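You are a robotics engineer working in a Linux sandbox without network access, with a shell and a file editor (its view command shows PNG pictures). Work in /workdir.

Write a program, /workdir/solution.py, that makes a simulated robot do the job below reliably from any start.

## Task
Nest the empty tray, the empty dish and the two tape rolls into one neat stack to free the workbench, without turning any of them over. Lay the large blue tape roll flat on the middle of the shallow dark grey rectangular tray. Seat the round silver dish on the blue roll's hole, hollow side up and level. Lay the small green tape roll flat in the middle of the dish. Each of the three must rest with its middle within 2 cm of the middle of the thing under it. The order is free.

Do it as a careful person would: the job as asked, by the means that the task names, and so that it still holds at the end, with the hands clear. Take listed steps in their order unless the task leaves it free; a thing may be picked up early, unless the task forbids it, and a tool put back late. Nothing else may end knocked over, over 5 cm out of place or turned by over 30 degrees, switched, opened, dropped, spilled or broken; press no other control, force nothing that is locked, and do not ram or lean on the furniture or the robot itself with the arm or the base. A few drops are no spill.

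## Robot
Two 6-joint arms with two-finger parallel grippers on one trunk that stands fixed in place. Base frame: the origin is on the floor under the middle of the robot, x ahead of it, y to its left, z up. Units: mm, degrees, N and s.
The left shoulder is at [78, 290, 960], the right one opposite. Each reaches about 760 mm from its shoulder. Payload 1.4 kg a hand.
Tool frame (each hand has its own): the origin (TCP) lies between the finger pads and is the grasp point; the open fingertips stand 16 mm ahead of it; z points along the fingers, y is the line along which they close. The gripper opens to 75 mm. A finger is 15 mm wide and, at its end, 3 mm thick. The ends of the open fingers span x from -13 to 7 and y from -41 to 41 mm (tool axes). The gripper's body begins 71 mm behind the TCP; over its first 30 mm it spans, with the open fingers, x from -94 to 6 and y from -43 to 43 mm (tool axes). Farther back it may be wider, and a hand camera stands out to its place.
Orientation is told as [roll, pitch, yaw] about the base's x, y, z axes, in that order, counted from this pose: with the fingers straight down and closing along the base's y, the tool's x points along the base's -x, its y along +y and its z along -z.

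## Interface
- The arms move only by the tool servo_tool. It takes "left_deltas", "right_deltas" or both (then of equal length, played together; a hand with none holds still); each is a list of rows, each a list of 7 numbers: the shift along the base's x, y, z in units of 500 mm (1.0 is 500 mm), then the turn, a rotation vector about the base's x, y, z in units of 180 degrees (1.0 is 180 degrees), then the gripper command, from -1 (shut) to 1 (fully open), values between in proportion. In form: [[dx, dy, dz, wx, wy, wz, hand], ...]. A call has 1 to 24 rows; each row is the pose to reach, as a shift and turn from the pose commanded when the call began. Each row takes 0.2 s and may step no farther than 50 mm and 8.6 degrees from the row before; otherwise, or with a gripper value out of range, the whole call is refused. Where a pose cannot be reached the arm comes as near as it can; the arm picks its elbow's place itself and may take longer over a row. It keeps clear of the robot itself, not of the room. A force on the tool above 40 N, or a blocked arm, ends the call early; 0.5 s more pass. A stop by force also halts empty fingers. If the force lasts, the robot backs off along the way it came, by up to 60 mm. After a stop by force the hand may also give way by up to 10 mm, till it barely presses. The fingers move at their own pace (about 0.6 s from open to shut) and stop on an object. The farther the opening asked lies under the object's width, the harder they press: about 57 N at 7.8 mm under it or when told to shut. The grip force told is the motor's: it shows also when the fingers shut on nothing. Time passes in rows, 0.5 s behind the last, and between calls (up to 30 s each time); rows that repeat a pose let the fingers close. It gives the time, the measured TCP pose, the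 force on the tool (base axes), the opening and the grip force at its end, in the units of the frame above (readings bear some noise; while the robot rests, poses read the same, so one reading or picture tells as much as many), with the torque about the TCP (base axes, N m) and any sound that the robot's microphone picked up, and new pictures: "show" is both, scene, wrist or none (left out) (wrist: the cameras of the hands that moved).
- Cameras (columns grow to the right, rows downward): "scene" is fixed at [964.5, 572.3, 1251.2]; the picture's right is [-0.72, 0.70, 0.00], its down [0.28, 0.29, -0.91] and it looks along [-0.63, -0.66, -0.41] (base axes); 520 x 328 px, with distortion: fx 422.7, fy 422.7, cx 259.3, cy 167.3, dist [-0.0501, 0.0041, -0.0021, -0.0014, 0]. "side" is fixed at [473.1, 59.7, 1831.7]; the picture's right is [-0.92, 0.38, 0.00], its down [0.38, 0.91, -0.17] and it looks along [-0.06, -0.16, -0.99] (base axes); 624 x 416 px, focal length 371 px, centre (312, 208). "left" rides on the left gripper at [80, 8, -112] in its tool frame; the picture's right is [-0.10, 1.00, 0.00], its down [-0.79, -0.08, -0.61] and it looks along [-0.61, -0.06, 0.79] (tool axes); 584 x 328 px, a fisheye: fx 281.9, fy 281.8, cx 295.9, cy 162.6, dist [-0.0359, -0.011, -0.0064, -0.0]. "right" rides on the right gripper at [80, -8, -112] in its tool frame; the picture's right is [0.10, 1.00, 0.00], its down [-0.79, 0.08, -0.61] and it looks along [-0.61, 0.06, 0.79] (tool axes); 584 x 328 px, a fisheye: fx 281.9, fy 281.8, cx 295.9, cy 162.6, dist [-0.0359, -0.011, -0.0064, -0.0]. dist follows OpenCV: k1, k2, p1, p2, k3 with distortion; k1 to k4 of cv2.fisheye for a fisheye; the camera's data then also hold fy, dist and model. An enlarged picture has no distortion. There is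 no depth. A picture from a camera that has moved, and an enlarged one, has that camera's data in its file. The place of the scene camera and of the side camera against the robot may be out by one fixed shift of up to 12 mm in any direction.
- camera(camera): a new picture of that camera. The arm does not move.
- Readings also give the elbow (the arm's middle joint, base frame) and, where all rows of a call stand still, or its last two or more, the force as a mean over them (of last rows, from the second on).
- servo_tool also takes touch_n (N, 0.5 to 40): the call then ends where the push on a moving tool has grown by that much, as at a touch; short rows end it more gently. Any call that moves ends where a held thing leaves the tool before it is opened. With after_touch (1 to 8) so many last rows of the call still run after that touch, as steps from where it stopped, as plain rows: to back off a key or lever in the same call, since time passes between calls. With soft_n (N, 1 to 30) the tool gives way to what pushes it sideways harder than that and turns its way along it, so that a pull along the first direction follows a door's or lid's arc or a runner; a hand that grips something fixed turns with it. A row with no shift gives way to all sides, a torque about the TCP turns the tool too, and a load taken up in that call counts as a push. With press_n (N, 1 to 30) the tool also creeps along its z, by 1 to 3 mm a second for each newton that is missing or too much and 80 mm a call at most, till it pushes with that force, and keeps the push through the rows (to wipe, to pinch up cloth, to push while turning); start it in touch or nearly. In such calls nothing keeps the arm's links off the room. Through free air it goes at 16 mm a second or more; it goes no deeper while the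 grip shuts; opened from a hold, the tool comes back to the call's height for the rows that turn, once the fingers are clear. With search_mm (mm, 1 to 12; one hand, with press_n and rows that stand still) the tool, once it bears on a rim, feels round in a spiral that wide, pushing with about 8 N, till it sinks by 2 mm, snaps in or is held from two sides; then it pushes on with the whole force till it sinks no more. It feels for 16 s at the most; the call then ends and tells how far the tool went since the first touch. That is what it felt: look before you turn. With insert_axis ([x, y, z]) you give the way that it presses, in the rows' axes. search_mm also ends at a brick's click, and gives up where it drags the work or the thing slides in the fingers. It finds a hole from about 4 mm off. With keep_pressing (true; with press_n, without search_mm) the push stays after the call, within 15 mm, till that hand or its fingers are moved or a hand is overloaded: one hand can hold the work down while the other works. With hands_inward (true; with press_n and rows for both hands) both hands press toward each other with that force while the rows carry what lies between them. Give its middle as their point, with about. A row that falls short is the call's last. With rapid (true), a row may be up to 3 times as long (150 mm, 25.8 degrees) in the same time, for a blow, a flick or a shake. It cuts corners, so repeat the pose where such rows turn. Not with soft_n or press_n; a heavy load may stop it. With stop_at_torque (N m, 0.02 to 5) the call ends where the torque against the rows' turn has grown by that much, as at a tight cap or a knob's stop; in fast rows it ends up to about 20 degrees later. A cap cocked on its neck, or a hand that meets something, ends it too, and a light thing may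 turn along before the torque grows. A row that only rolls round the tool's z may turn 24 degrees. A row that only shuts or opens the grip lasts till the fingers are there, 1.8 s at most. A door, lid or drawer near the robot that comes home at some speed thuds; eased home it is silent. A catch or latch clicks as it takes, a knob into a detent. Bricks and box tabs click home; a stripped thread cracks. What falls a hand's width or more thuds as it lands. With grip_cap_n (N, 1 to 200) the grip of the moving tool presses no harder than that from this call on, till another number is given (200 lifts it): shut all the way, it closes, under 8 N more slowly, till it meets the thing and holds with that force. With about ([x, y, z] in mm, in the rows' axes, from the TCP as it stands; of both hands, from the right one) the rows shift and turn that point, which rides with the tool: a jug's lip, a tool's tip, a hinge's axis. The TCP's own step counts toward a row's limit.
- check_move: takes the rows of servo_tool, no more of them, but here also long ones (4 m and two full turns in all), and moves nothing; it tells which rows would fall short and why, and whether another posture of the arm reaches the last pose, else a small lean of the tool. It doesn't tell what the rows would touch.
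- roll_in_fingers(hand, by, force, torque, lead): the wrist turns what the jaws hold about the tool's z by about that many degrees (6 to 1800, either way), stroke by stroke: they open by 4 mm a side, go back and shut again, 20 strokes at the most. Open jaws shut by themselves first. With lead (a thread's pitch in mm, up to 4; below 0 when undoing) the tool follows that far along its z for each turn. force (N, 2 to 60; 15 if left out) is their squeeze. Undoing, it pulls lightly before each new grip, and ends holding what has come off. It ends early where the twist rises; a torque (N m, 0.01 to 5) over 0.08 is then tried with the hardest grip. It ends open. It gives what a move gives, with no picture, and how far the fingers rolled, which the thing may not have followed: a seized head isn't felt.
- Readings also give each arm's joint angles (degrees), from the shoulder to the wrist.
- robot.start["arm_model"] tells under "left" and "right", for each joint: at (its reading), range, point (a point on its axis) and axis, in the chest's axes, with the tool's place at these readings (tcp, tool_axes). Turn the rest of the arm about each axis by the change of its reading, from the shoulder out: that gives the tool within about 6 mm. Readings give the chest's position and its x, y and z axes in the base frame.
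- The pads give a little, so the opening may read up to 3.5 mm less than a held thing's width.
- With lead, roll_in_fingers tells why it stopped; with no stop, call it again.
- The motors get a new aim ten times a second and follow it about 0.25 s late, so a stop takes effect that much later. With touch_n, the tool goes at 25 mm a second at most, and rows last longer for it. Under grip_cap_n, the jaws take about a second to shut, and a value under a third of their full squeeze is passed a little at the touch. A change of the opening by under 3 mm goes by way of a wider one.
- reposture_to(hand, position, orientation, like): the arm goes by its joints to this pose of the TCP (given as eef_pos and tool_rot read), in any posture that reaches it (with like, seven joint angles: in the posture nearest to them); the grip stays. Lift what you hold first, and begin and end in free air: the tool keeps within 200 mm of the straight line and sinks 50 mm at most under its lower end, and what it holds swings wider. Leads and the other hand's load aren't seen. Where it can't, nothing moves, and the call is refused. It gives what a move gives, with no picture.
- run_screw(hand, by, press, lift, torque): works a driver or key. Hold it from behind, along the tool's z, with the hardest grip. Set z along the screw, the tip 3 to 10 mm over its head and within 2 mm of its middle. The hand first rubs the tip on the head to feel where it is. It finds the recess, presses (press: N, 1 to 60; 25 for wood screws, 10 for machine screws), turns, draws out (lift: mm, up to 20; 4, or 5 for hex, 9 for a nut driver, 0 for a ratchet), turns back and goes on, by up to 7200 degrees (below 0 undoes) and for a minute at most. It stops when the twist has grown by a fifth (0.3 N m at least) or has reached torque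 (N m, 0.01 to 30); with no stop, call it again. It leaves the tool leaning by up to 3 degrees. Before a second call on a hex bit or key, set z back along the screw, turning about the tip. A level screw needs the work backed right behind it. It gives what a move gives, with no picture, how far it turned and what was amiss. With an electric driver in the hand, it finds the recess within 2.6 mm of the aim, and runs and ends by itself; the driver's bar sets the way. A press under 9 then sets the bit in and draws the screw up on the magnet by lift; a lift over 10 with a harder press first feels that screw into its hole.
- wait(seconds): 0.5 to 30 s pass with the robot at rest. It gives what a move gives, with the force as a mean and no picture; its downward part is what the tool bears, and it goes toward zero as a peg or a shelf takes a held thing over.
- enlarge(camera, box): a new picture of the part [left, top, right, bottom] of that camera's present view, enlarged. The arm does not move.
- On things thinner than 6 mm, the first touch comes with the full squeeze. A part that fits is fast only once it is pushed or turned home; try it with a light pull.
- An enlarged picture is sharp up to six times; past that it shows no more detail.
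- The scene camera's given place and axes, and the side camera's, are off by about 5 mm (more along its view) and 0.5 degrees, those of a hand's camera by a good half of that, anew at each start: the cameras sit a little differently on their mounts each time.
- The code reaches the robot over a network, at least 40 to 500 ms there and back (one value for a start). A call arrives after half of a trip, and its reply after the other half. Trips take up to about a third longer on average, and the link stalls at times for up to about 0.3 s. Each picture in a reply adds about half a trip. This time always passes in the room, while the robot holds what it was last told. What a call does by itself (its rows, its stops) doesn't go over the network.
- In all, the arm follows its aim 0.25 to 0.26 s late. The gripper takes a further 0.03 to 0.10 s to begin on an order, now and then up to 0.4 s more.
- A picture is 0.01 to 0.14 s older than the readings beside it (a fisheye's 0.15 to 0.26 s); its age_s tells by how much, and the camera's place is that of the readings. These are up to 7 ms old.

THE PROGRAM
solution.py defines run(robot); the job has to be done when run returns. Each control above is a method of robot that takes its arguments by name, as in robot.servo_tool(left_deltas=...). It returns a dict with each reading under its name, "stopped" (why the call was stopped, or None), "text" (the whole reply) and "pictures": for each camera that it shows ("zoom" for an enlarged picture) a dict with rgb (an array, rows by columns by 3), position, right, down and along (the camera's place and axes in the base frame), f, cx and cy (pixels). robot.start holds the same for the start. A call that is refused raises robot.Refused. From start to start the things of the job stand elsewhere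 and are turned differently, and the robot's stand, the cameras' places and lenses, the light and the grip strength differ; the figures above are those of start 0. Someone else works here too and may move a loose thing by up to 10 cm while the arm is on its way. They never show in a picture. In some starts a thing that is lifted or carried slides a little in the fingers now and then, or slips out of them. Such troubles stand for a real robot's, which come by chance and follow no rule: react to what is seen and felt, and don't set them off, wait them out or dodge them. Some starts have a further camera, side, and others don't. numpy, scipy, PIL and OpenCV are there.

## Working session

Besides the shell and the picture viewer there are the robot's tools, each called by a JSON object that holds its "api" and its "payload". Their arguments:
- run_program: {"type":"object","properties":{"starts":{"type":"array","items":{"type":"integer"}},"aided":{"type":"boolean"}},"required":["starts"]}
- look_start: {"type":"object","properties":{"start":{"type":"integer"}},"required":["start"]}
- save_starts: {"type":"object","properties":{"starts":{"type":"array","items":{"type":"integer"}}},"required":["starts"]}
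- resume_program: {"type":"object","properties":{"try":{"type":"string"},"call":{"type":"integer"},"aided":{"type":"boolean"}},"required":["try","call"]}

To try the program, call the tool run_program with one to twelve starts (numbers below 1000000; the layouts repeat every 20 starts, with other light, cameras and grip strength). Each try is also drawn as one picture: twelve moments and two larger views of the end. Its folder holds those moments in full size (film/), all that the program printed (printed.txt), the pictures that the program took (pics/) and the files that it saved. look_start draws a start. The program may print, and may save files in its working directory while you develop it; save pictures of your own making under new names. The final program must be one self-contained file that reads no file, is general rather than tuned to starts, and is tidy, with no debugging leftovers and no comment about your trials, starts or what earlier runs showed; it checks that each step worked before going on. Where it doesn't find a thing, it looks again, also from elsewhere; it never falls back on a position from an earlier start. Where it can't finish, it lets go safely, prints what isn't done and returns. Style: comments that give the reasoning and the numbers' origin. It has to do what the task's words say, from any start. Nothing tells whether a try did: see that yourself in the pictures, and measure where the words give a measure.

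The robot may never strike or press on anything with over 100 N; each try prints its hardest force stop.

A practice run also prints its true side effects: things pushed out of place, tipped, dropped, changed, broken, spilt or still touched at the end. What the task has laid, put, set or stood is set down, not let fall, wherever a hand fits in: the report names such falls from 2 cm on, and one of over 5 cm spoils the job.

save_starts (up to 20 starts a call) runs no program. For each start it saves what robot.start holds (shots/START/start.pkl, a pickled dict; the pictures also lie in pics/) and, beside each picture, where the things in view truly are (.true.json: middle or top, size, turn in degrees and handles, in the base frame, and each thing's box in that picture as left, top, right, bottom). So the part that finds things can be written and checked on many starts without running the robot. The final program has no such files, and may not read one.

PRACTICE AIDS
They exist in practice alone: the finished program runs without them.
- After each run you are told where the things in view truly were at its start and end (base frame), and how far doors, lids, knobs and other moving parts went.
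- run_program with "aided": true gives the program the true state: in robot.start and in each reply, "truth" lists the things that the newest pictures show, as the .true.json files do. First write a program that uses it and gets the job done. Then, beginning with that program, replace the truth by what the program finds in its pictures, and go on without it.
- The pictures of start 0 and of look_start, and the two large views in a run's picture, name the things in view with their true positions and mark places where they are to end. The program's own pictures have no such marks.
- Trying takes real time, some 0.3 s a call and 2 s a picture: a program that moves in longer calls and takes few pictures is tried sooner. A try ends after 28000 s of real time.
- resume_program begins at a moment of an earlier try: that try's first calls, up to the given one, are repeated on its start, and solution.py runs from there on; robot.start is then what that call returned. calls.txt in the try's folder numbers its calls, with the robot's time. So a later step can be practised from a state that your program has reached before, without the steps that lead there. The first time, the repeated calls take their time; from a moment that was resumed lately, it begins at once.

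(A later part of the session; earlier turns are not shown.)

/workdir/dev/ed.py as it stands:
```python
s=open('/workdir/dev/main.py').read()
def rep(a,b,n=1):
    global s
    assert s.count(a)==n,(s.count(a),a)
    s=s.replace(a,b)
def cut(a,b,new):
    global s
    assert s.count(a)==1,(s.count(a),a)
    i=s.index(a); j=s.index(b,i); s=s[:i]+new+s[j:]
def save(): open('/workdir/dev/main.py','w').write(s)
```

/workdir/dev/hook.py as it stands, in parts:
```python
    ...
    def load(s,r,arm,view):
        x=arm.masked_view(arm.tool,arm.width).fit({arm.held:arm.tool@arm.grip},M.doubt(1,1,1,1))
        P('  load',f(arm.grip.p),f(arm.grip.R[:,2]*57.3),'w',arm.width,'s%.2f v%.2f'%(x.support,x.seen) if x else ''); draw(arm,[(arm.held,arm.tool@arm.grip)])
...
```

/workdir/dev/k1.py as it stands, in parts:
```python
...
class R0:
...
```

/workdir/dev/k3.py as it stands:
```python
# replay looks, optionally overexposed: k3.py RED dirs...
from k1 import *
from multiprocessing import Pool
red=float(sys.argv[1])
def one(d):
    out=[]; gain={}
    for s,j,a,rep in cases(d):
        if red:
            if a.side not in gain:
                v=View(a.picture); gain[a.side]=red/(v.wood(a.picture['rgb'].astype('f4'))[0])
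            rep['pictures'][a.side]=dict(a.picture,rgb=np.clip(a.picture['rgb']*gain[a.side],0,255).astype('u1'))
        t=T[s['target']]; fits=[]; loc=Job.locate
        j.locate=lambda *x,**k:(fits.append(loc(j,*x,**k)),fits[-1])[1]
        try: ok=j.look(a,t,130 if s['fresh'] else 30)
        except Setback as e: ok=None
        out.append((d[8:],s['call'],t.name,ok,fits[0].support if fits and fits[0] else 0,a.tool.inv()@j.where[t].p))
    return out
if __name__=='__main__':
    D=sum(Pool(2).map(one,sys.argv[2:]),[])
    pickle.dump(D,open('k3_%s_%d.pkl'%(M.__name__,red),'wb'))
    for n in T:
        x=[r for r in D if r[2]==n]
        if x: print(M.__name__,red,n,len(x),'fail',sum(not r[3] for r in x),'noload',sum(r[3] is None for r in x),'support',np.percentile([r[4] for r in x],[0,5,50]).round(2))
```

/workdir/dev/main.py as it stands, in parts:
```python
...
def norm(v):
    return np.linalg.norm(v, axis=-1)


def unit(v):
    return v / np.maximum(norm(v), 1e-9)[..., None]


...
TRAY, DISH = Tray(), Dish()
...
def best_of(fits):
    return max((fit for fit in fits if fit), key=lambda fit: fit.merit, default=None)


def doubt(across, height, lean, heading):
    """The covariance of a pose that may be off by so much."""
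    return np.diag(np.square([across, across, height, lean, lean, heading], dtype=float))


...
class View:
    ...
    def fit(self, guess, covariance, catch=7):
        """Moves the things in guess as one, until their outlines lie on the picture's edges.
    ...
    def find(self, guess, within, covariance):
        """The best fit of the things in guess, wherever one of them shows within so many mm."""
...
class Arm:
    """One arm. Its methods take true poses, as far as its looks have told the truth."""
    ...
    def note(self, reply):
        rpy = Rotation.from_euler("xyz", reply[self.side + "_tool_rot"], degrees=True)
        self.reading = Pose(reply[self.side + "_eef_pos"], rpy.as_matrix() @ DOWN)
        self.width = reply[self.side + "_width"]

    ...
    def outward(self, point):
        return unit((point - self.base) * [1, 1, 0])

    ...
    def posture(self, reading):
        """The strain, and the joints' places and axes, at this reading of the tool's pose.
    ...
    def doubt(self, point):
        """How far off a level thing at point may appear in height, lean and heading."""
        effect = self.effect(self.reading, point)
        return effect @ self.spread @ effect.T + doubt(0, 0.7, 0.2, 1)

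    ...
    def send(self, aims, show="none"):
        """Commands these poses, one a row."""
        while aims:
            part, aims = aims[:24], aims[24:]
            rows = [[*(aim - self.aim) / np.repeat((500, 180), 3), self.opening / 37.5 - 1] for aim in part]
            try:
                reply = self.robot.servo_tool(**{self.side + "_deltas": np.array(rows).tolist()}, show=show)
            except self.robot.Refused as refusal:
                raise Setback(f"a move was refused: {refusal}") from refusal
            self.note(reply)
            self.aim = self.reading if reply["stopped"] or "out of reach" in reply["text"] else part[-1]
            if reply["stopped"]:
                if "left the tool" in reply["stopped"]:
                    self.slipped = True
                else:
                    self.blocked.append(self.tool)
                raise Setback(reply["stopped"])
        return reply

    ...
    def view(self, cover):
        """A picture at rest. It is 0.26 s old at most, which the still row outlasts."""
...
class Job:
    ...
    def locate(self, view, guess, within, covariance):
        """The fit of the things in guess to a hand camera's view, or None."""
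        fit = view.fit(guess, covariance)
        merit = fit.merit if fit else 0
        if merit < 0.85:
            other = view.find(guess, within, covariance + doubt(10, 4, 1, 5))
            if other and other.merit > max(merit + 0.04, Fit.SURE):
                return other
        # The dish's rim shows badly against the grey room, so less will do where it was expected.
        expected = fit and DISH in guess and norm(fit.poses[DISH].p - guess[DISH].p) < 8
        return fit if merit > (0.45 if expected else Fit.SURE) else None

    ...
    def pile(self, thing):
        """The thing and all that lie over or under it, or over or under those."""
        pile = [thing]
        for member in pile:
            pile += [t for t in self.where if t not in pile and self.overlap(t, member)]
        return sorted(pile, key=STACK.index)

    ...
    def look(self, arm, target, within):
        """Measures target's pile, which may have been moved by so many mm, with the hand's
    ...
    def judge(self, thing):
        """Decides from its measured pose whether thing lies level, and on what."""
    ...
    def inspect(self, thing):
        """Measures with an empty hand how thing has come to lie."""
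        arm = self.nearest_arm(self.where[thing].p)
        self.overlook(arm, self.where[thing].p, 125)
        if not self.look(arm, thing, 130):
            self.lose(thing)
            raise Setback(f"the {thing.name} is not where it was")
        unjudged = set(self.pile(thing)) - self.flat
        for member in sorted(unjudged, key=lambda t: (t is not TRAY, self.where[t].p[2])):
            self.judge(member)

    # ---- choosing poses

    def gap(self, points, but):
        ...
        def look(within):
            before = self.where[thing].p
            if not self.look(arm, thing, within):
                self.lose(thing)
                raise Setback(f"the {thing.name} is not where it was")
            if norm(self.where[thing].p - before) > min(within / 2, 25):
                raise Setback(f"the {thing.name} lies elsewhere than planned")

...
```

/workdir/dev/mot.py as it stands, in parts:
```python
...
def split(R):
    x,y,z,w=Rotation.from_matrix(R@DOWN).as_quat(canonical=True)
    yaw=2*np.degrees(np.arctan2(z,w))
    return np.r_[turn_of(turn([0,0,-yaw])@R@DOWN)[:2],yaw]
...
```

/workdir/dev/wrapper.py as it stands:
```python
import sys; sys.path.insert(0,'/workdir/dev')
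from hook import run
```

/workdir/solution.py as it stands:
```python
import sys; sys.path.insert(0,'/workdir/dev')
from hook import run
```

View /workdir/dev/a.png

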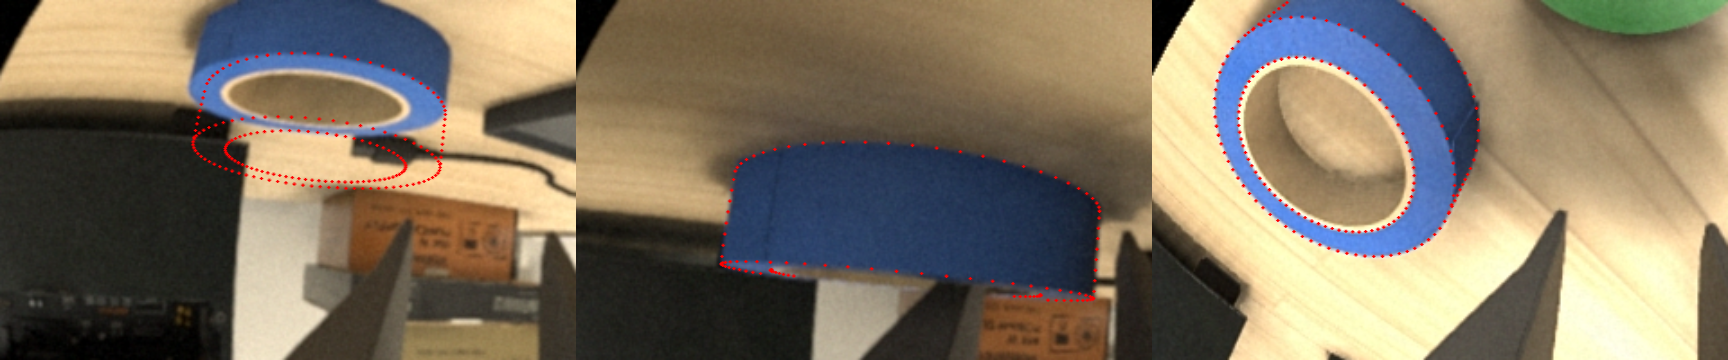

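```bash
cd /workdir/dev && python3 - <<'E'
from ed import *
rep("""            other = view.find(guess, within, covariance + doubt(10, 4, 1, 5))
""","""            wider = covariance + doubt(10, 4, 1, 5)
            other = best_of([view.fit(guess, wider, 16), view.find(guess, within, wider)])
""")
rep("""        # The dish's rim shows badly against the grey room, so less will do where it was expected.
        expected = fit and DISH in guess and norm(fit.poses[DISH].p - guess[DISH].p) < 8
""","""        # The dish's rim shows badly against the grey room, and so does a roll's top seen edge on.
        # For these less will do, if they are where they were expected.
        faint = [t for t, pose in guess.items() if t is DISH or unit(view.camera.p - pose.p)[2] < 0.35]
        expected = fit and any(norm(fit.poses[t].p - guess[t].p) < 8 for t in faint if t is not TRAY)
""")
rep("""            self.judge(member)
""","""            self.judge(member)
        if unjudged == set(self.pile(thing)):  # only now is there a known height to show the arm's error
            self.look(arm, thing, 60)
""")
save()
E
export OMP_NUM_THREADS=1 OPENBLAS_NUM_THREADS=1; python3 k3.py 0 ../runs/028_start230 ../runs/028_start35; D=$(ls -d ../runs/02[0-3]_start* ../runs/019_start*); echo $D | wc -w; (time (MOD=main_v10 python3 k3.py 0 $D; MOD=main python3 k3.py 0 $D)) > k3.txt 2>&1; cat k3.txt
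```

```text
main 0.0 tray 6 fail 0 noload 0 support [0.88 0.89 0.94]
main 0.0 blue roll 31 fail 1 noload 0 support [0.   0.63 0.89]
main 0.0 dish 13 fail 0 noload 0 support [0.78 0.78 0.83]
main 0.0 green roll 9 fail 0 noload 0 support [0.88 0.89 0.95]
19
multiprocessing.pool.RemoteTraceback: 
"""
Traceback (most recent call last):
  File "/workdir/dev/k3.py", line 7, in one
    for s,j,a,rep in cases(d):
                     ~~~~~^^^
  File "/workdir/dev/k1.py", line 10, in cases
    log=pickle.load(open(d+'/log.pkl','rb')); snaps=pickle.load(open(d+'/snaps.pkl','rb'))
                    ~~~~^^^^^^^^^^^^^^^^^^^
FileNotFoundError: [Errno 2] No such file or directory: '../runs/020_start1101/log.pkl'
"""

The above exception was the direct cause of the following exception:

Traceback (most recent call last):
  File "/workdir/dev/k3.py", line 19, in <module>
    D=sum(Pool(2).map(one,sys.argv[2:]),[])
          ~~~~~~~~~~~^^^^^^^^^^^^^^^^^^
FileNotFoundError: [Errno 2] No such file or directory: '../runs/020_start1101/log.pkl'
multiprocessing.pool.RemoteTraceback: 
"""
Traceback (most recent call last):
  File "/workdir/dev/k3.py", line 7, in one
    for s,j,a,rep in cases(d):
                     ~~~~~^^^
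  File "/workdir/dev/k1.py", line 10, in cases
    log=pickle.load(open(d+'/log.pkl','rb')); snaps=pickle.load(open(d+'/snaps.pkl','rb'))
                    ~~~~^^^^^^^^^^^^^^^^^^^
FileNotFoundError: [Errno 2] No such file or directory: '../runs/020_start1101/log.pkl'
"""

The above exception was the direct cause of the following exception:

Traceback (most recent call last):
  File "/workdir/dev/k3.py", line 19, in <module>
    D=sum(Pool(2).map(one,sys.argv[2:]),[])
          ~~~~~~~~~~~^^^^^^^^^^^^^^^^^^
FileNotFoundError: [Errno 2] No such file or directory: '../runs/020_start1101/log.pkl'

real	1m40.407s
user	3m13.017s
sys	0m2.668s
```

```bash
cd /workdir/dev && export OMP_NUM_THREADS=1 OPENBLAS_NUM_THREADS=1; D=$(ls ../runs/01[789]_*/snaps.pkl ../runs/02*/snaps.pkl | xargs -n1 dirname); echo $D | wc -w; MOD=main_v10 python3 k3.py 0 $D 2>&1 | tail -4; MOD=main python3 k3.py 0 $D 2>&1 | tail -4; python3 - <<'E'
import pickle,numpy as np
A,B=(pickle.load(open('k3_%s_0.pkl'%m,'rb')) for m in('main_v10','main'))
for a,b in zip(A,B):
    d=np.linalg.norm(a[5]-b[5])
    if a[3]!=b[3] or d>2.5: print(a[:4],b[3],'%.2f %.2f moved %.1f'%(a[4],b[4],d))
E
```

```text
47
main_v10 0.0 tray 207 fail 3 noload 0 support [0.   0.86 0.98]
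main_v10 0.0 blue roll 528 fail 14 noload 0 support [0.   0.73 0.92]
main_v10 0.0 dish 520 fail 6 noload 0 support [0.   0.7  0.85]
main_v10 0.0 green roll 264 fail 4 noload 0 support [0.   0.71 0.93]
Still running in the background as job /tmp/bash_jobs.1000/90584f7b4065 (pid 7929).
```

```bash
tail -n +6 /tmp/bash_jobs.1000/90584f7b4065/stdout; cat /tmp/bash_jobs.1000/90584f7b4065/stderr | tail -5
```

```text
main 0.0 tray 207 fail 3 noload 0 support [0.   0.87 0.98]
main 0.0 blue roll 528 fail 10 noload 0 support [0.   0.73 0.92]
main 0.0 dish 520 fail 6 noload 0 support [0.   0.7  0.85]
main 0.0 green roll 264 fail 1 noload 0 support [0.   0.71 0.93]
('018_start87', 42, 'dish', True) True 0.73 0.75 moved 3.4
('019_start72', 141, 'green roll', False) True 0.00 0.61 moved 1.4
('026_start272', 81, 'blue roll', False) True 0.00 0.98 moved 6.6
('026_start272', 106, 'green roll', False) True 0.00 0.60 moved 0.9
('027_start212', 112, 'green roll', False) True 0.00 0.60 moved 0.9
('027_start35', 6, 'blue roll', False) True 0.00 0.98 moved 28.9
('028_start230', 31, 'blue roll', False) True 0.00 0.60 moved 1.8
('028_start35', 6, 'blue roll', False) True 0.00 0.99 moved 29.2
```

```bash
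cd /workdir/dev && python3 - <<'E'
import pickle,re
B=pickle.load(open('k3_main_0.pkl','rb')); A=pickle.load(open('k3_main_v10_0.pkl','rb'))
for a,b in zip(A,B):
    if not a[3]:
        for l in open('../runs/%s/diag.txt'%b[0]):
            if l.startswith('%d  look'%b[1]): print('now ok ' if b[3] else 'still  ',b[0],b[1],l.split('|')[1].strip()[:70])
E
cp main.py main_v11.py
```

```text
still   017_start60 214 di [586.7 79.4 800.1] t25.2 T[583.0 89.0] z763 t25
still   017_start60 233 di [586.4 79.1 799.8] t25.4 T[583.0 89.0] z763 t25
still   017_start60 249 di [584.1 84.8 799.2] t24.3 T[583.0 89.0] z763 t25
still   017_start60 268 di [586.8 79.1 799.4] t25.5 T[583.0 89.0] z763 t25
still   017_start66 135 di [524.9 155.3 798.8] t27.1 T[511.0 167.0] z768 t26
still   018_start81 23 tr [456.5 46.6 780.0] t0.0 T[530.0 -2.0] z780 t0
still   018_start81 25 tr [456.5 46.6 780.0] t0.0 T[530.0 -2.0] z780 t0
still   018_start84 84 bl [560.5 -62.8 786.0] t0.0 T[649.0 -66.0] z786 t0
still   018_start84 86 bl [560.5 -62.8 786.0] t0.0 T[649.0 -66.0] z786 t0
still   018_start84 88 bl [560.5 -62.8 786.0] t0.0 T[649.0 -66.0] z786 t0
still   018_start84 90 bl [560.5 -62.8 786.0] t0.0 T[649.0 -66.0] z786 t0
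still   018_start87 74 gr [394.3 -48.6 780.0] t0.0 T[429.0 6.0] z780 t0
still   018_start89 62 bl [508.3 -58.1 786.0] t0.0 T[576.0 -56.0] z786 t0
still   018_start89 64 bl [508.3 -58.1 786.0] t0.0 T[576.0 -56.0] z786 t0
still   018_start89 66 bl [508.3 -58.1 786.0] t0.0 T[576.0 -56.0] z786 t0
still   018_start89 68 bl [508.3 -58.1 786.0] t0.0 T[576.0 -56.0] z786 t0
now ok  019_start72 141 gr [523.8 73.9 780.0] t0.0 T[522.0 78.0] z780 t0
still   021_start1808 5 tr [819.0 -256.7 780.0] t0.0 T[394.0 67.0] z780 t0
now ok  026_start272 81 bl [693.4 33.0 786.0] t0.0 T[696.0 35.0] z786 t0
now ok  026_start272 106 gr [439.7 38.5 780.0] t0.0 T[439.0 44.0] z780 t0
still   026_start52 10 bl [659.7 -200.1 780.0] t0.0 T[602.0 -165.0] z780 t0
now ok  027_start212 112 gr [438.9 39.3 780.0] t0.0 T[439.0 44.0] z780 t0
now ok  027_start35 6 bl [507.9 -162.2 780.0] t0.0 T[498.0 -162.0] z780 t0
still   028_start201 52 di [418.0 281.8 780.0] t0.0 T[461.0 355.0] z780 t0
still   028_start230 6 bl [686.6 -137.5 780.0] t0.0 T[686.0 -125.0] z780 t0
now ok  028_start230 31 bl [705.2 -126.8 780.0] t0.0 T[686.0 -125.0] z780 t0
now ok  028_start35 6 bl [507.9 -162.2 780.0] t0.0 T[498.0 -162.0] z780 t0
```

```bash
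cd /workdir && cp dev/main.py solution.py && python3 -c "import solution" && grep -nE "open\(|truth|pickle|imwrite|os\.|sys\." solution.py; wc -l solution.py
```

```text
499:    """One arm. Its methods take true poses, as far as its looks have told the truth."""
1368 solution.py
```

{"api": "run_program", "payload": {"starts": [2010,2111,2212,2313,2414,2515,2616,2717,2818,2919]}}

```text
start 2010: the program ran to its end; ended at 237 s after 144 calls; force stops 0; side effects: none; picture: runs/029_start2010/film.png
truly, at the start (base frame, mm): masking tape middle [686.0, -125.0, 792.0], turned -20.0 degrees; antistatic tray middle [640.0, 43.0, 788.0], turned 85.0 degrees; screw dish middle [510.0, 368.0, 794.0], turned 114.0 degrees; insulating tape middle [428.0, -56.0, 789.0], turned 48.0 degrees; six-pin plug middle [660.0, -490.0, 785.0], turned -90.0 degrees; spare eight-pin plug middle [658.0, -396.0, 785.0], turned -90.0 degrees
truly, at the end (base frame, mm): masking tape middle [645.0, 74.0, 798.0], turned -89.0 degrees; antistatic tray middle [642.0, 74.0, 788.0], turned 70.0 degrees; screw dish middle [643.0, 73.0, 825.0], turned 142.0 degrees; insulating tape middle [644.0, 73.0, 826.0], turned 32.0 degrees
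truly, parts that move: bench socket switch turns from -12 (shut) to 12 (open) degrees: -12 at the start, -12 to -12 on the way, -12 at the end; power supply switch turns from -12 (shut) to 12 (open) degrees: -12 at the start, -12 to -12 on the way, -12 at the end
Looking again: the right arm reaches less far than planned
The stack is complete.

start 2111: the program ran to its end; ended at 178 s after 101 calls; force stops 0; side effects: none; picture: runs/029_start2111/film.png
truly, at the start (base frame, mm): masking tape middle [405.0, -258.0, 792.0], turned 158.0 degrees; antistatic tray middle [565.0, -12.0, 788.0], turned 32.0 degrees; screw dish middle [514.0, 294.0, 794.0], turned -5.0 degrees; insulating tape middle [381.0, -4.0, 789.0], turned 113.0 degrees; spare eight-pin plug middle [608.0, -446.0, 785.0], turned -90.0 degrees; six-pin plug middle [610.0, -540.0, 785.0], turned -90.0 degrees; two-pin plug middle [611.0, -556.0, 785.0], turned -90.0 degrees; wall plug middle [660.0, 370.0, 835.0], turned -90.0 degrees; spare plug lead middle [641.0, -490.0, 784.0]
truly, at the end (base frame, mm): masking tape middle [566.0, -10.0, 798.0], turned 152.0 degrees; antistatic tray middle [565.0, -12.0, 788.0], turned 32.0 degrees; screw dish middle [567.0, -9.0, 825.0], turned -2.0 degrees; insulating tape middle [566.0, -8.0, 826.0], turned 144.0 degrees; spare eight-pin plug middle [608.0, -446.0, 785.0], turned -90.0 degrees; six-pin plug middle [610.0, -540.0, 785.0], turned -90.0 degrees; wall plug middle [660.0, 370.0, 835.0], turned -90.0 degrees; spare plug lead middle [641.0, -490.0, 784.0]; spare plug lead middle [644.0, -488.0, 783.0]; spare plug lead middle [646.0, -487.0, 782.0]; spare plug lead middle [648.0, -485.0, 782.0]
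truly, parts that move: power supply switch turns from -12 (shut) to 12 (open) degrees: -12 at the start, -12 to -12 on the way, -12 at the end; spare plug latch turns from 0 (shut) to 14 (open) degrees: -0 at the start, -0 to -0 on the way, -0 at the end; six-pin plug latch turns from 0 (shut) to 14 (open) degrees: -0 at the start, -0 to -0 on the way, -0 at the end; bench socket switch turns from -12 (shut) to 12 (open) degrees: -12 at the start, -12 to -12 on the way, -12 at the end
The stack is complete.

start 2212: the program ran to its end; ended at 382 s after 252 calls; force stops 0; side effects: none; picture: runs/029_start2212/film.png
truly, at the start (base frame, mm): masking tape middle [654.0, -200.0, 792.0], turned 77.0 degrees; antistatic tray middle [694.0, 34.0, 788.0], turned -96.0 degrees; screw dish middle [555.0, 204.0, 794.0], turned -19.0 degrees; insulating tape middle [439.0, 44.0, 789.0], turned 105.0 degrees
truly, at the end (base frame, mm): masking tape middle [695.0, 34.0, 798.0], turned 70.0 degrees; antistatic tray middle [694.0, 34.0, 788.0], turned -96.0 degrees; screw dish middle [715.0, 38.0, 825.0], turned 28.0 degrees; insulating tape middle [703.0, 38.0, 826.0], turned 74.0 degrees
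truly, parts that move: bench socket switch turns from -12 (shut) to 12 (open) degrees: -12 at the start, -12 to -12 on the way, -12 at the end; spare plug latch turns from 0 (shut) to 14 (open) degrees: -0 at the start, -0 to -0 on the way, -0 at the end; six-pin plug latch turns from 0 (shut) to 14 (open) degrees: -0 at the start, -0 to -0 on the way, -0 at the end; power supply switch turns from -12 (shut) to 12 (open) degrees: -12 at the start, -12 to -12 on the way, -12 at the end
Looking again: the blue roll is not where it was
Looking again: the green roll would not go down on the dish
Looking again: stopped in row 9 (left hand): the held thing left the tool; the commanded pose is now the measured one
Looking again: the green roll lies elsewhere than planned
The stack is complete.

start 2313: the program ran to its end; ended at 191 s after 106 calls; force stops 0; side effects: none; picture: runs/029_start2313/film.png
truly, at the start (base frame, mm): masking tape middle [492.0, -245.0, 792.0], turned -79.0 degrees; antistatic tray middle [601.0, 53.0, 788.0], turned 25.0 degrees; screw dish middle [389.0, 197.0, 794.0], turned -93.0 degrees; insulating tape middle [381.0, -64.0, 789.0], turned -5.0 degrees; six-pin plug latch middle [612.0, -440.0, 792.0], turned to -0.0 degrees (shut 0.0, open 14.0); two-pin plug middle [611.0, -456.0, 785.0], turned -90.0 degrees; six-pin plug middle [610.0, -440.0, 785.0], turned -90.0 degrees; usb stick middle [605.0, -565.0, 784.0], turned -160.0 degrees; spare plug latch middle [610.0, -346.0, 792.0], turned to -0.0 degrees (shut 0.0, open 14.0); spare eight-pin plug middle [608.0, -346.0, 785.0], turned -90.0 degrees
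truly, at the end (base frame, mm): masking tape middle [602.0, 53.0, 798.0], turned -73.0 degrees; antistatic tray middle [601.0, 53.0, 788.0], turned 25.0 degrees; screw dish middle [601.0, 51.0, 825.0], turned -77.0 degrees; insulating tape middle [601.0, 52.0, 826.0], turned -28.0 degrees; six-pin plug latch middle [612.0, -440.0, 792.0], turned to -0.0 degrees (shut 0.0, open 14.0); six-pin plug middle [610.0, -440.0, 785.0], turned -90.0 degrees; two-pin plug middle [611.0, -456.0, 785.0], turned -90.0 degrees; spare plug latch middle [610.0, -346.0, 792.0], turned to -0.0 degrees (shut 0.0, open 14.0); spare eight-pin plug middle [608.0, -346.0, 785.0], turned -90.0 degrees; usb stick middle [605.0, -565.0, 784.0], turned -160.0 degrees; wall plug middle [660.0, 470.0, 835.0], turned -90.0 degrees; spare plug lead middle [641.0, -390.0, 784.0]; spare plug lead middle [644.0, -388.0, 783.0]; spare plug lead middle [646.0, -387.0, 782.0]
truly, parts that move: six-pin plug latch turns from 0 (shut) to 14 (open) degrees: -0 at the start, -0 to -0 on the way, -0 at the end; spare plug latch turns from 0 (shut) to 14 (open) degrees: -0 at the start, -0 to -0 on the way, -0 at the end; power supply switch turns from -12 (shut) to 12 (open) degrees: -12 at the start, -12 to -12 on the way, -12 at the end; bench socket switch turns from -12 (shut) to 12 (open) degrees: -12 at the start, -12 to -12 on the way, -12 at the end
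Looking again: the blue roll is not where it was
The stack is complete.

start 2414: the program ran to its end; ended at 144 s after 99 calls; force stops 0; side effects: none; picture: runs/029_start2414/film.png
truly, at the start (base frame, mm): masking tape middle [611.0, -285.0, 792.0], turned 25.0 degrees; antistatic tray middle [588.0, 12.0, 788.0], turned 112.0 degrees; screw dish middle [570.0, 235.0, 794.0], turned 1.0 degrees; insulating tape middle [409.0, -42.0, 789.0], turned 52.0 degrees; spare eight-pin plug middle [658.0, -446.0, 785.0], turned -90.0 degrees; six-pin plug middle [660.0, -540.0, 785.0], turned -90.0 degrees
truly, at the end (base frame, mm): masking tape middle [590.0, 16.0, 798.0], turned 95.0 degrees; antistatic tray middle [588.0, 12.0, 788.0], turned 112.0 degrees; screw dish middle [589.0, 15.0, 825.0], turned 9.0 degrees; insulating tape middle [589.0, 16.0, 826.0], turned 28.0 degrees
truly, parts that move: bench socket switch turns from -12 (shut) to 12 (open) degrees: -12 at the start, -12 to -12 on the way, -12 at the end; spare plug latch turns from 0 (shut) to 14 (open) degrees: -0 at the start, -0 to -0 on the way, -0 at the end; six-pin plug latch turns from 0 (shut) to 14 (open) degrees: -0 at the start, -0 to -0 on the way, -0 at the end; power supply switch turns from -12 (shut) to 12 (open) degrees: -12 at the start, -12 to -12 on the way, -12 at the end
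The stack is complete.

start 2515: the program ran to its end; ended at 188 s after 106 calls; force stops 0; side effects: none; picture: runs/029_start2515/film.png
truly, at the start (base frame, mm): masking tape middle [498.0, -162.0, 792.0], turned -124.0 degrees; antistatic tray middle [366.0, 54.0, 788.0], turned -104.0 degrees; screw dish middle [373.0, 267.0, 794.0], turned 32.0 degrees; insulating tape middle [369.0, -153.0, 789.0], turned -92.0 degrees; six-pin plug middle [560.0, -490.0, 785.0], turned -90.0 degrees; mains lead middle [661.0, 207.0, 790.0]; two-pin plug middle [561.0, -506.0, 785.0], turned -90.0 degrees; spare eight-pin plug middle [558.0, -396.0, 785.0], turned -90.0 degrees; wall plug middle [610.0, 420.0, 835.0], turned -90.0 degrees; usb stick middle [555.0, -615.0, 784.0], turned -160.0 degrees; spare plug lead middle [591.0, -440.0, 784.0]; spare plug lead middle [594.0, -438.0, 783.0]; spare plug lead middle [596.0, -437.0, 782.0]; spare plug lead middle [598.0, -435.0, 782.0]; bench socket switch middle [688.0, 420.0, 827.0], turned to -12.0 degrees (shut -12.0, open 12.0)
truly, at the end (base frame, mm): masking tape middle [366.0, 56.0, 798.0], turned -60.0 degrees; antistatic tray middle [366.0, 54.0, 788.0], turned -104.0 degrees; screw dish middle [365.0, 57.0, 825.0], turned 42.0 degrees; insulating tape middle [365.0, 56.0, 826.0], turned -91.0 degrees; spare eight-pin plug middle [558.0, -396.0, 785.0], turned -90.0 degrees; six-pin plug middle [560.0, -490.0, 785.0], turned -90.0 degrees; two-pin plug middle [561.0, -506.0, 785.0], turned -90.0 degrees; wall plug middle [610.0, 420.0, 835.0], turned -90.0 degrees; spare plug lead middle [591.0, -440.0, 784.0]; spare plug lead middle [594.0, -438.0, 783.0]; spare plug lead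 middle [596.0, -437.0, 782.0]; spare plug lead middle [598.0, -435.0, 782.0]; usb stick middle [555.0, -615.0, 784.0], turned -160.0 degrees
truly, parts that move: bench socket switch turns from -12 (shut) to 12 (open) degrees: -12 at the start, -12 to -12 on the way, -12 at the end; power supply switch turns from -12 (shut) to 12 (open) degrees: -12 at the start, -12 to -12 on the way, -12 at the end; six-pin plug latch turns from 0 (shut) to 14 (open) degrees: -0 at the start, -0 to -0 on the way, -0 at the end; spare plug latch turns from 0 (shut) to 14 (open) degrees: -0 at the start, -0 to -0 on the way, -0 at the end
The stack is complete.

start 2616: the program ran to its end; ended at 186 s after 102 calls; force stops 0; side effects: none; picture: runs/029_start2616/film.png
truly, at the start (base frame, mm): masking tape middle [641.0, -127.0, 792.0], turned -78.0 degrees; antistatic tray middle [499.0, 83.0, 788.0], turned -89.0 degrees; screw dish middle [558.0, 341.0, 794.0], turned 156.0 degrees; insulating tape middle [408.0, -90.0, 789.0], turned 98.0 degrees; six-pin plug middle [660.0, -490.0, 785.0], turned -90.0 degrees; spare eight-pin plug middle [658.0, -396.0, 785.0], turned -90.0 degrees
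truly, at the end (base frame, mm): masking tape middle [501.0, 84.0, 798.0], turned -65.0 degrees; antistatic tray middle [499.0, 83.0, 788.0], turned -89.0 degrees; screw dish middle [497.0, 84.0, 825.0], turned 158.0 degrees; insulating tape middle [496.0, 86.0, 826.0], turned 106.0 degrees
truly, parts that move: bench socket switch turns from -12 (shut) to 12 (open) degrees: -12 at the start, -12 to -12 on the way, -12 at the end; power supply switch turns from -12 (shut) to 12 (open) degrees: -12 at the start, -12 to -12 on the way, -12 at the end
The stack is complete.

start 2717: the program ran to its end; ended at 142 s after 96 calls; force stops 0; side effects: none; picture: runs/029_start2717/film.png
truly, at the start (base frame, mm): masking tape middle [504.0, -235.0, 792.0], turned -168.0 degrees; antistatic tray middle [646.0, 25.0, 788.0], turned -7.0 degrees; screw dish middle [408.0, 295.0, 794.0], turned -23.0 degrees; insulating tape middle [335.0, -31.0, 789.0], turned -95.0 degrees; six-pin plug middle [610.0, -490.0, 785.0], turned -90.0 degrees; spare eight-pin plug middle [608.0, -396.0, 785.0], turned -90.0 degrees; two-pin plug middle [611.0, -506.0, 785.0], turned -90.0 degrees; spare plug lead middle [641.0, -440.0, 784.0]; usb stick middle [605.0, -615.0, 784.0], turned -160.0 degrees; spare plug lead middle [644.0, -438.0, 783.0]; spare plug lead middle [646.0, -437.0, 782.0]; spare plug lead middle [648.0, -435.0, 782.0]
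truly, at the end (base frame, mm): masking tape middle [644.0, 25.0, 798.0], turned -138.0 degrees; antistatic tray middle [646.0, 25.0, 788.0], turned -7.0 degrees; screw dish middle [644.0, 25.0, 825.0], turned 8.0 degrees; insulating tape middle [644.0, 26.0, 826.0], turned -80.0 degrees; spare eight-pin plug middle [608.0, -396.0, 785.0], turned -90.0 degrees; six-pin plug middle [610.0, -490.0, 785.0], turned -90.0 degrees; two-pin plug middle [611.0, -506.0, 785.0], turned -90.0 degrees; spare plug lead middle [641.0, -440.0, 784.0]; spare plug lead middle [644.0, -438.0, 783.0]; spare plug lead middle [646.0, -437.0, 782.0]; spare plug lead middle [648.0, -435.0, 782.0]; usb stick middle [605.0, -615.0, 784.0], turned -160.0 degrees
truly, parts that move: power supply switch turns from -12 (shut) to 12 (open) degrees: -12 at the start, -12 to -12 on the way, -12 at the end; bench socket switch turns from -12 (shut) to 12 (open) degrees: -12 at the start, -12 to -12 on the way, -12 at the end; six-pin plug latch turns from 0 (shut) to 14 (open) degrees: -0 at the start, -0 to -0 on the way, -0 at the end
The stack is complete.

start 2818: the program ran to its end; ended at 153 s after 100 calls; force stops 0; side effects: none; picture: runs/029_start2818/film.png
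truly, at the start (base frame, mm): masking tape middle [605.0, -252.0, 792.0], turned -59.0 degrees; antistatic tray middle [560.0, 27.0, 788.0], turned 147.0 degrees; screw dish middle [375.0, 298.0, 794.0], turned 163.0 degrees; insulating tape middle [391.0, -75.0, 789.0], turned 29.0 degrees; six-pin plug middle [610.0, -490.0, 785.0], turned -90.0 degrees; spare eight-pin plug middle [608.0, -396.0, 785.0], turned -90.0 degrees; usb stick middle [605.0, -615.0, 784.0], turned -160.0 degrees; spare plug lead middle [641.0, -440.0, 784.0]; spare plug lead middle [646.0, -437.0, 782.0]; spare plug lead middle [648.0, -435.0, 782.0]
truly, at the end (base frame, mm): masking tape middle [561.0, 30.0, 798.0], turned -47.0 degrees; antistatic tray middle [560.0, 27.0, 788.0], turned 147.0 degrees; screw dish middle [564.0, 26.0, 825.0], turned 177.0 degrees; insulating tape middle [565.0, 25.0, 826.0], turned 25.0 degrees; spare eight-pin plug middle [608.0, -396.0, 785.0], turned -90.0 degrees; six-pin plug middle [610.0, -490.0, 785.0], turned -90.0 degrees; wall plug middle [660.0, 420.0, 835.0], turned -90.0 degrees; spare plug lead middle [641.0, -440.0, 784.0]; spare plug lead middle [646.0, -437.0, 782.0]; spare plug lead middle [648.0, -435.0, 782.0]
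truly, parts that move: power supply switch turns from -12 (shut) to 12 (open) degrees: -12 at the start, -12 to -12 on the way, -12 at the end; spare plug latch turns from 0 (shut) to 14 (open) degrees: -0 at the start, -0 to -0 on the way, -0 at the end; six-pin plug latch turns from 0 (shut) to 14 (open) degrees: -0 at the start, -0 to -0 on the way, -0 at the end; bench socket switch turns from -12 (shut) to 12 (open) degrees: -12 at the start, -12 to -12 on the way, -12 at the end
Looking again: the green roll lies elsewhere than planned
The stack is complete.

start 2919: the program ran to its end; ended at 140 s after 99 calls; force stops 0; side effects: none; picture: runs/029_start2919/film.png
truly, at the start (base frame, mm): masking tape middle [537.0, -150.0, 792.0], turned -36.0 degrees; antistatic tray middle [629.0, 65.0, 788.0], turned 65.0 degrees; screw dish middle [362.0, 324.0, 794.0], turned -169.0 degrees; insulating tape middle [374.0, 14.0, 789.0], turned 125.0 degrees; six-pin plug middle [610.0, -440.0, 785.0], turned -90.0 degrees; two-pin plug middle [611.0, -456.0, 785.0], turned -90.0 degrees; spare eight-pin plug middle [608.0, -346.0, 785.0], turned -90.0 degrees; usb stick middle [605.0, -565.0, 784.0], turned -160.0 degrees; spare plug lead middle [641.0, -390.0, 784.0]; spare plug lead middle [644.0, -388.0, 783.0]; spare plug lead middle [646.0, -387.0, 782.0]; spare plug lead middle [648.0, -385.0, 782.0]
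truly, at the end (base frame, mm): masking tape middle [631.0, 65.0, 798.0], turned 5.0 degrees; antistatic tray middle [629.0, 65.0, 788.0], turned 65.0 degrees; screw dish middle [632.0, 65.0, 825.0], turned -144.0 degrees; insulating tape middle [630.0, 66.0, 826.0], turned 101.0 degrees; six-pin plug middle [610.0, -440.0, 785.0], turned -90.0 degrees; two-pin plug middle [611.0, -456.0, 785.0], turned -90.0 degrees; spare eight-pin plug middle [608.0, -346.0, 785.0], turned -90.0 degrees; usb stick middle [605.0, -565.0, 784.0], turned -160.0 degrees; wall plug middle [660.0, 470.0, 835.0], turned -90.0 degrees; spare plug lead middle [641.0, -390.0, 784.0]; spare plug lead middle [644.0, -388.0, 783.0]; spare plug lead middle [646.0, -387.0, 782.0]; spare plug lead middle [648.0, -385.0, 782.0]
truly, parts that move: power supply switch turns from -12 (shut) to 12 (open) degrees: -12 at the start, -12 to -12 on the way, -12 at the end; bench socket switch turns from -12 (shut) to 12 (open) degrees: -12 at the start, -12 to -12 on the way, -12 at the end
The stack is complete.
```

```bash
cd /workdir && ls runs/029_start2212; ls runs/029_start2212/pics | grep png | tr '\n' ' '; echo; sed -n '100,104p' runs/029_start2212/calls.txt | cut -c1-250; grep -n -i "stop" runs/029_start2212/calls.txt | cut -c1-200; ls runs/029_start2010/pics | grep png | tr '\n' ' '
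```

```text
calls.txt
film
film.png
pics
printed.txt
solution.py
000_left.png 000_right.png 000_scene.png 000_side.png 004_left.png 009_right.png 013_right.png 017_right.png 024_right.png 027_right.png 046_right.png 047_right.png 053_left.png 057_left.png 059_left.png 060_left.png 063_left.png 067_left.png 070_left.png 075_left.png 079_left.png 081_left.png 086_left.png 099_left.png 102_left.png 106_left.png 111_left.png 114_left.png 117_left.png 121_left.png 130_left.png 133_left.png 137_left.png 141_left.png 145_left.png 147_left.png 153_left.png 158_left.png 163_left.png 169_left.png 176_left.png 182_left.png 187_left.png 191_left.png 196_left.png 198_left.png 203_left.png 219_left.png 220_left.png 223_left.png 227_left.png 231_left.png 234_left.png 240_left.png 242_left.png 243_left.png 245_left.png 249_left.png 253_left.png 258_left.png 262_left.png 264_left.png 269_left.png 272_left.png 286_left.png 
100 163.7 s servo_tool
101 164.7 s servo_tool
102 165.5 s servo_tool
103 166.3 s servo_tool
104 167.1 s servo_tool
000_left.png 000_right.png 000_scene.png 000_side.png 004_left.png 009_right.png 013_right.png 016_right.png 020_right.png 026_right.png 030_right.png 051_right.png 052_right.png 057_left.png 061_left.png 066_left.png 073_left.png 077_left.png 080_left.png 083_left.png 089_left.png 101_left.png 104_left.png 108_left.png 115_left.png 118_left.png 121_left.png 128_left.png 136_left.png 139_left.png 143_left.png 147_left.png 151_left.png 153_left.png 159_left.png 172_left.png 
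```

View /workdir/runs/029_start2212/film.png

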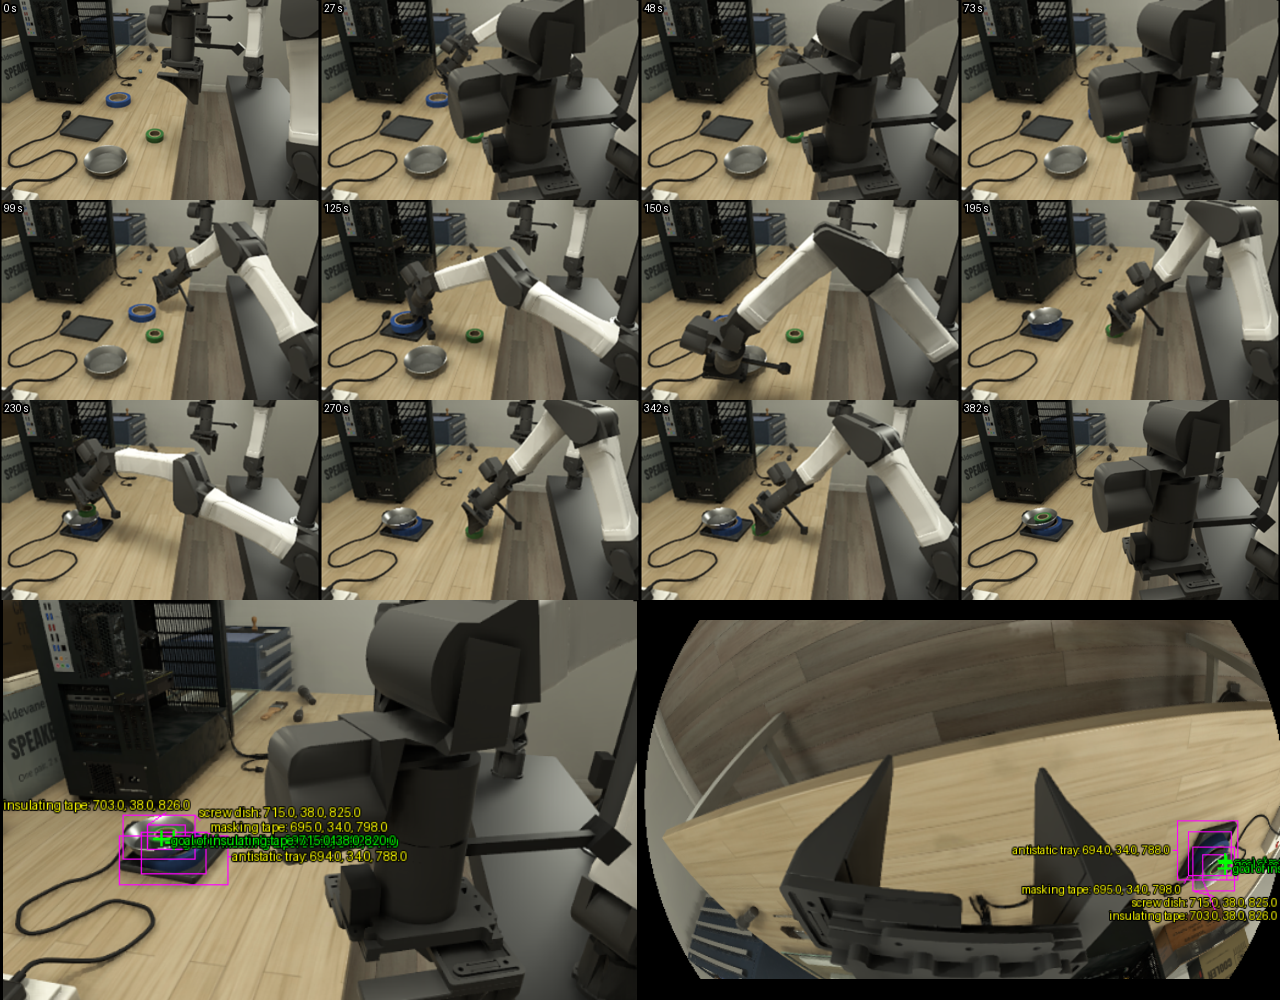

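```bash
cd /workdir/dev && cat > pm.py <<'E'
import cv2,numpy as np,sys,glob
ims=[]
for i in map(int,sys.argv[2:]):
    o=cv2.imread(glob.glob('../runs/%s/pics/%03d_*.png'%(sys.argv[1],i))[0])[:220,90:500].copy(); cv2.putText(o,str(i),(2,14),0,0.5,(0,255,255),1); ims.append(o)
while len(ims)%4: ims.append(ims[0]*0)
cv2.imwrite('a.png',np.vstack([np.hstack(ims[r:r+4]) for r in range(0,len(ims),4)]))
E
python3 pm.py 029_start2212 130 147 153 158 163 169 182 187 191 203 272 286; cat ../runs/029_start2212/pics/286_left.json | tr -d ' \n' | cut -c1-600
```

```text
{"position":[428.5,149.8,999.3],"right":[0.3991,0.9168,0.0154],"down":[0.5491,-0.2524,0.7967],"along":[0.7343,-0.3096,-0.6042],"f":281.9,"cx":295.9,"cy":162.6,"fy":281.8,"dist":[-0.0359,-0.011,-0.0064,-0.0],"model":"fisheye","age_s":0.213}
```

View /workdir/dev/a.png

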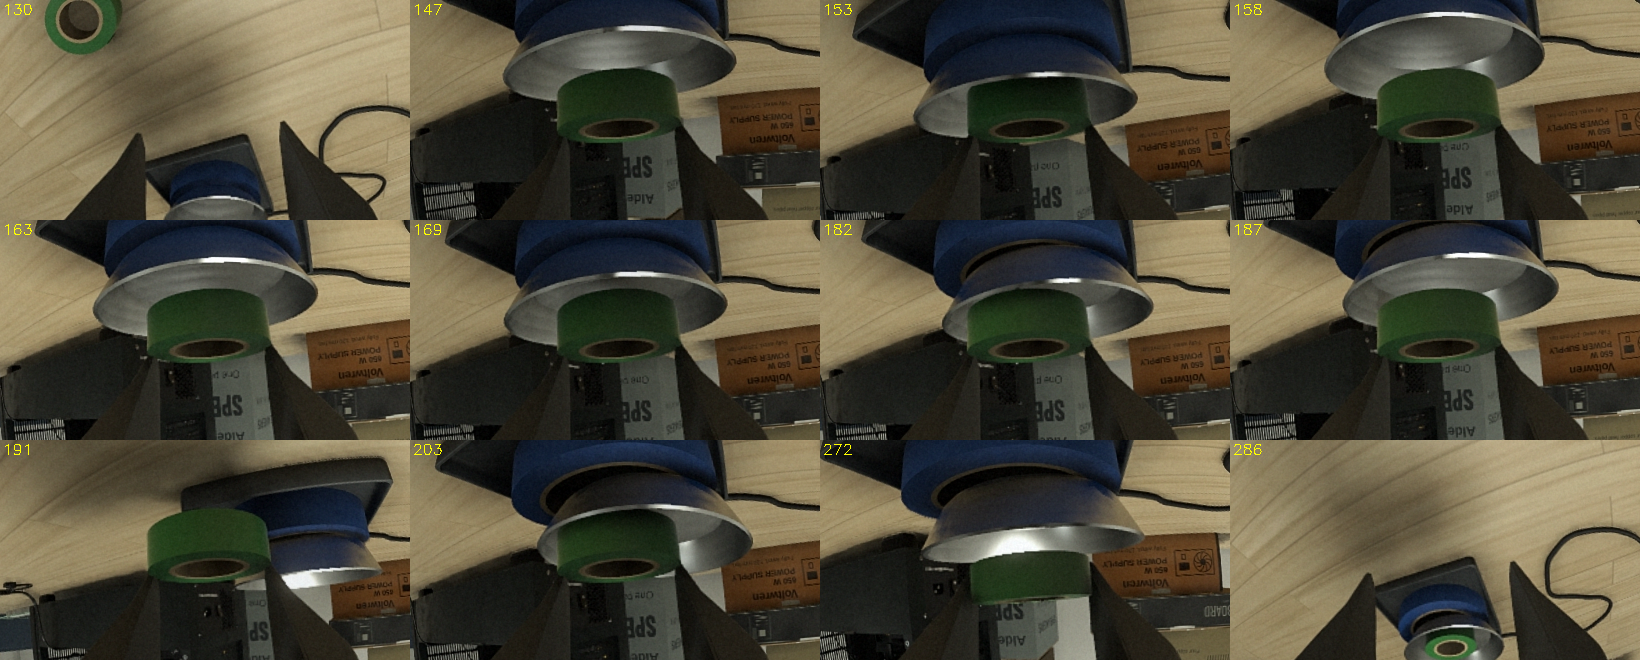

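```bash
cd /workdir/dev && cat > k6.py <<'E'
from k1 import *
d=sys.argv[1]; lo,hi=int(sys.argv[2]),int(sys.argv[3]); side='left'
log=pickle.load(open('../runs/'+d+'/log.pkl','rb')); r=R0(); r.start=log[0][2]; a=Arm(r,side)
def q(p):
    st,pl,ax=a.posture(p); o=a.outward(pl[4]); u=pl[2]-pl[1]; f=pl[3]-pl[2]; w=pl[4]-pl[3]
    A=[np.degrees(np.arctan2(v[2],v@o)) for v in (u,f,w)]
    return np.array([A[0],A[1]-A[0],A[2]-A[1]])
aim=a.reading; pq=pa=None
for i,(n,k,rep) in enumerate(log):
    if side+'_deltas' not in k: continue
    aim=aim+np.array(k[side+'_deltas'][-1][:6])*np.repeat((500,180),3); pz=a.reading.p[2]; a.note(rep)
    if rep['stopped'] or 'out of reach' in rep['text']: aim=a.reading
    qa,qr=q(aim),q(a.reading)
    if lo<=i<=hi: print(i,len(k[side+'_deltas']),'dcmd',(qa-pa).round(2),'dq',(qr-pq).round(2),'lag',(qa-qr).round(2),'dz %.1f'%(a.reading.p[2]-pz),'st %.2f %.2f'%(a.posture(aim)[0],a.posture(a.reading)[0]))
    pq,pa=qr,qa
E
python3 k6.py 025_start212 77 97
```

```text
77 6 dcmd [-14.5   26.44 -12.64] dq [-13.8   24.86 -11.77] lag [-1.09  2.44 -0.55] dz -15.6 st 0.98 0.96
78 1 dcmd [-0.7   0.11  1.41] dq [-0.51  0.36  0.44] lag [-1.29  2.18  0.42] dz -2.1 st 0.98 0.96
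79 1 dcmd [-0.13 -1.66  0.75] dq [-1.26  0.39  0.1 ] lag [-0.15  0.14  1.07] dz -11.5 st 0.97 0.97
80 1 dcmd [0. 0. 0.] dq [-0.07  0.18 -0.12] lag [-0.09 -0.05  1.19] dz 0.2 st 0.97 0.97
81 1 dcmd [-0.36  1.3   0.35] dq [-1.3   2.52 -0.16] lag [ 0.85 -1.26  1.7 ] dz 2.1 st 0.98 0.99
82 1 dcmd [ 1.65 -1.33 -0.01] dq [ 0.27 -1.38 -0.07] lag [ 2.23 -1.21  1.76] dz -6.5 st 0.97 0.98
83 1 dcmd [ 0.62 -0.36  0.57] dq [ 0.76 -1.1   0.74] lag [ 2.1  -0.47  1.6 ] dz 2.9 st 0.96 0.97
84 1 dcmd [-0.16  1.55 -0.31] dq [ 0.83  2.09 -0.58] lag [ 1.1  -1.01  1.87] dz 22.4 st 0.98 0.99
85 1 dcmd [0. 0. 0.] dq [ 0.42 -0.42  0.46] lag [ 0.68 -0.59  1.41] dz 3.0 st 0.98 0.99
86 1 dcmd [-1.63 -1.5  -0.23] dq [-1.44 -0.46 -0.12] lag [ 0.49 -1.64  1.29] dz -19.9 st 0.97 0.98
87 1 dcmd [ 1.41 -0.75 -0.01] dq [ 0.03 -2.22  0.28] lag [ 1.88 -0.17  1.  ] dz -14.2 st 0.96 0.96
88 1 dcmd [ 0.27  1.94 -0.04] dq [ 0.9   3.05 -0.57] lag [ 1.25 -1.28  1.53] dz 29.8 st 0.98 0.99
89 1 dcmd [-1.44 -1.7   0.37] dq [-0.62 -1.97  0.41] lag [ 0.43 -1.01  1.5 ] dz -19.5 st 0.96 0.97
90 1 dcmd [0. 0. 0.] dq [ 0.23 -1.03  0.52] lag [0.19 0.02 0.98] dz -3.2 st 0.96 0.96
91 1 dcmd [ 0.07  2.22 -1.21] dq [-0.32  3.36 -1.75] lag [ 0.59 -1.12  1.52] dz 15.1 st 0.98 0.99
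92 1 dcmd [-0.37 -1.47  0.93] dq [-0.27 -2.13  0.77] lag [ 0.49 -0.46  1.69] dz -15.8 st 0.97 0.97
93 1 dcmd [ 0.97  1.29 -0.1 ] dq [ 0.25  1.52 -0.34] lag [ 1.22 -0.69  1.94] dz 12.3 st 0.98 0.99
94 1 dcmd [-0.4  -1.36  0.46] dq [-0.45 -1.3   0.73] lag [ 1.26 -0.75  1.67] dz -12.3 st 0.97 0.97
95 1 dcmd [0. 0. 0.] dq [ 0.32 -0.8   0.48] lag [0.95 0.05 1.19] dz -0.7 st 0.97 0.97
96 1 dcmd [ 0.28  2.04 -1.53] dq [-0.33  1.81 -0.96] lag [1.56 0.28 0.62] dz 6.3 st 0.99 0.98
97 1 dcmd [ 0.31 -0.38 -0.04] dq [ 0.04  0.2  -0.46] lag [ 1.83 -0.29  1.04] dz 0.7 st 0.98 0.99
```

```bash
cd /workdir && cp dev/wrapper.py solution.py && cd dev && python3 pm.py 029_start2010 4 9 13 16 30 51 52 77
```

```text
(no output)
```

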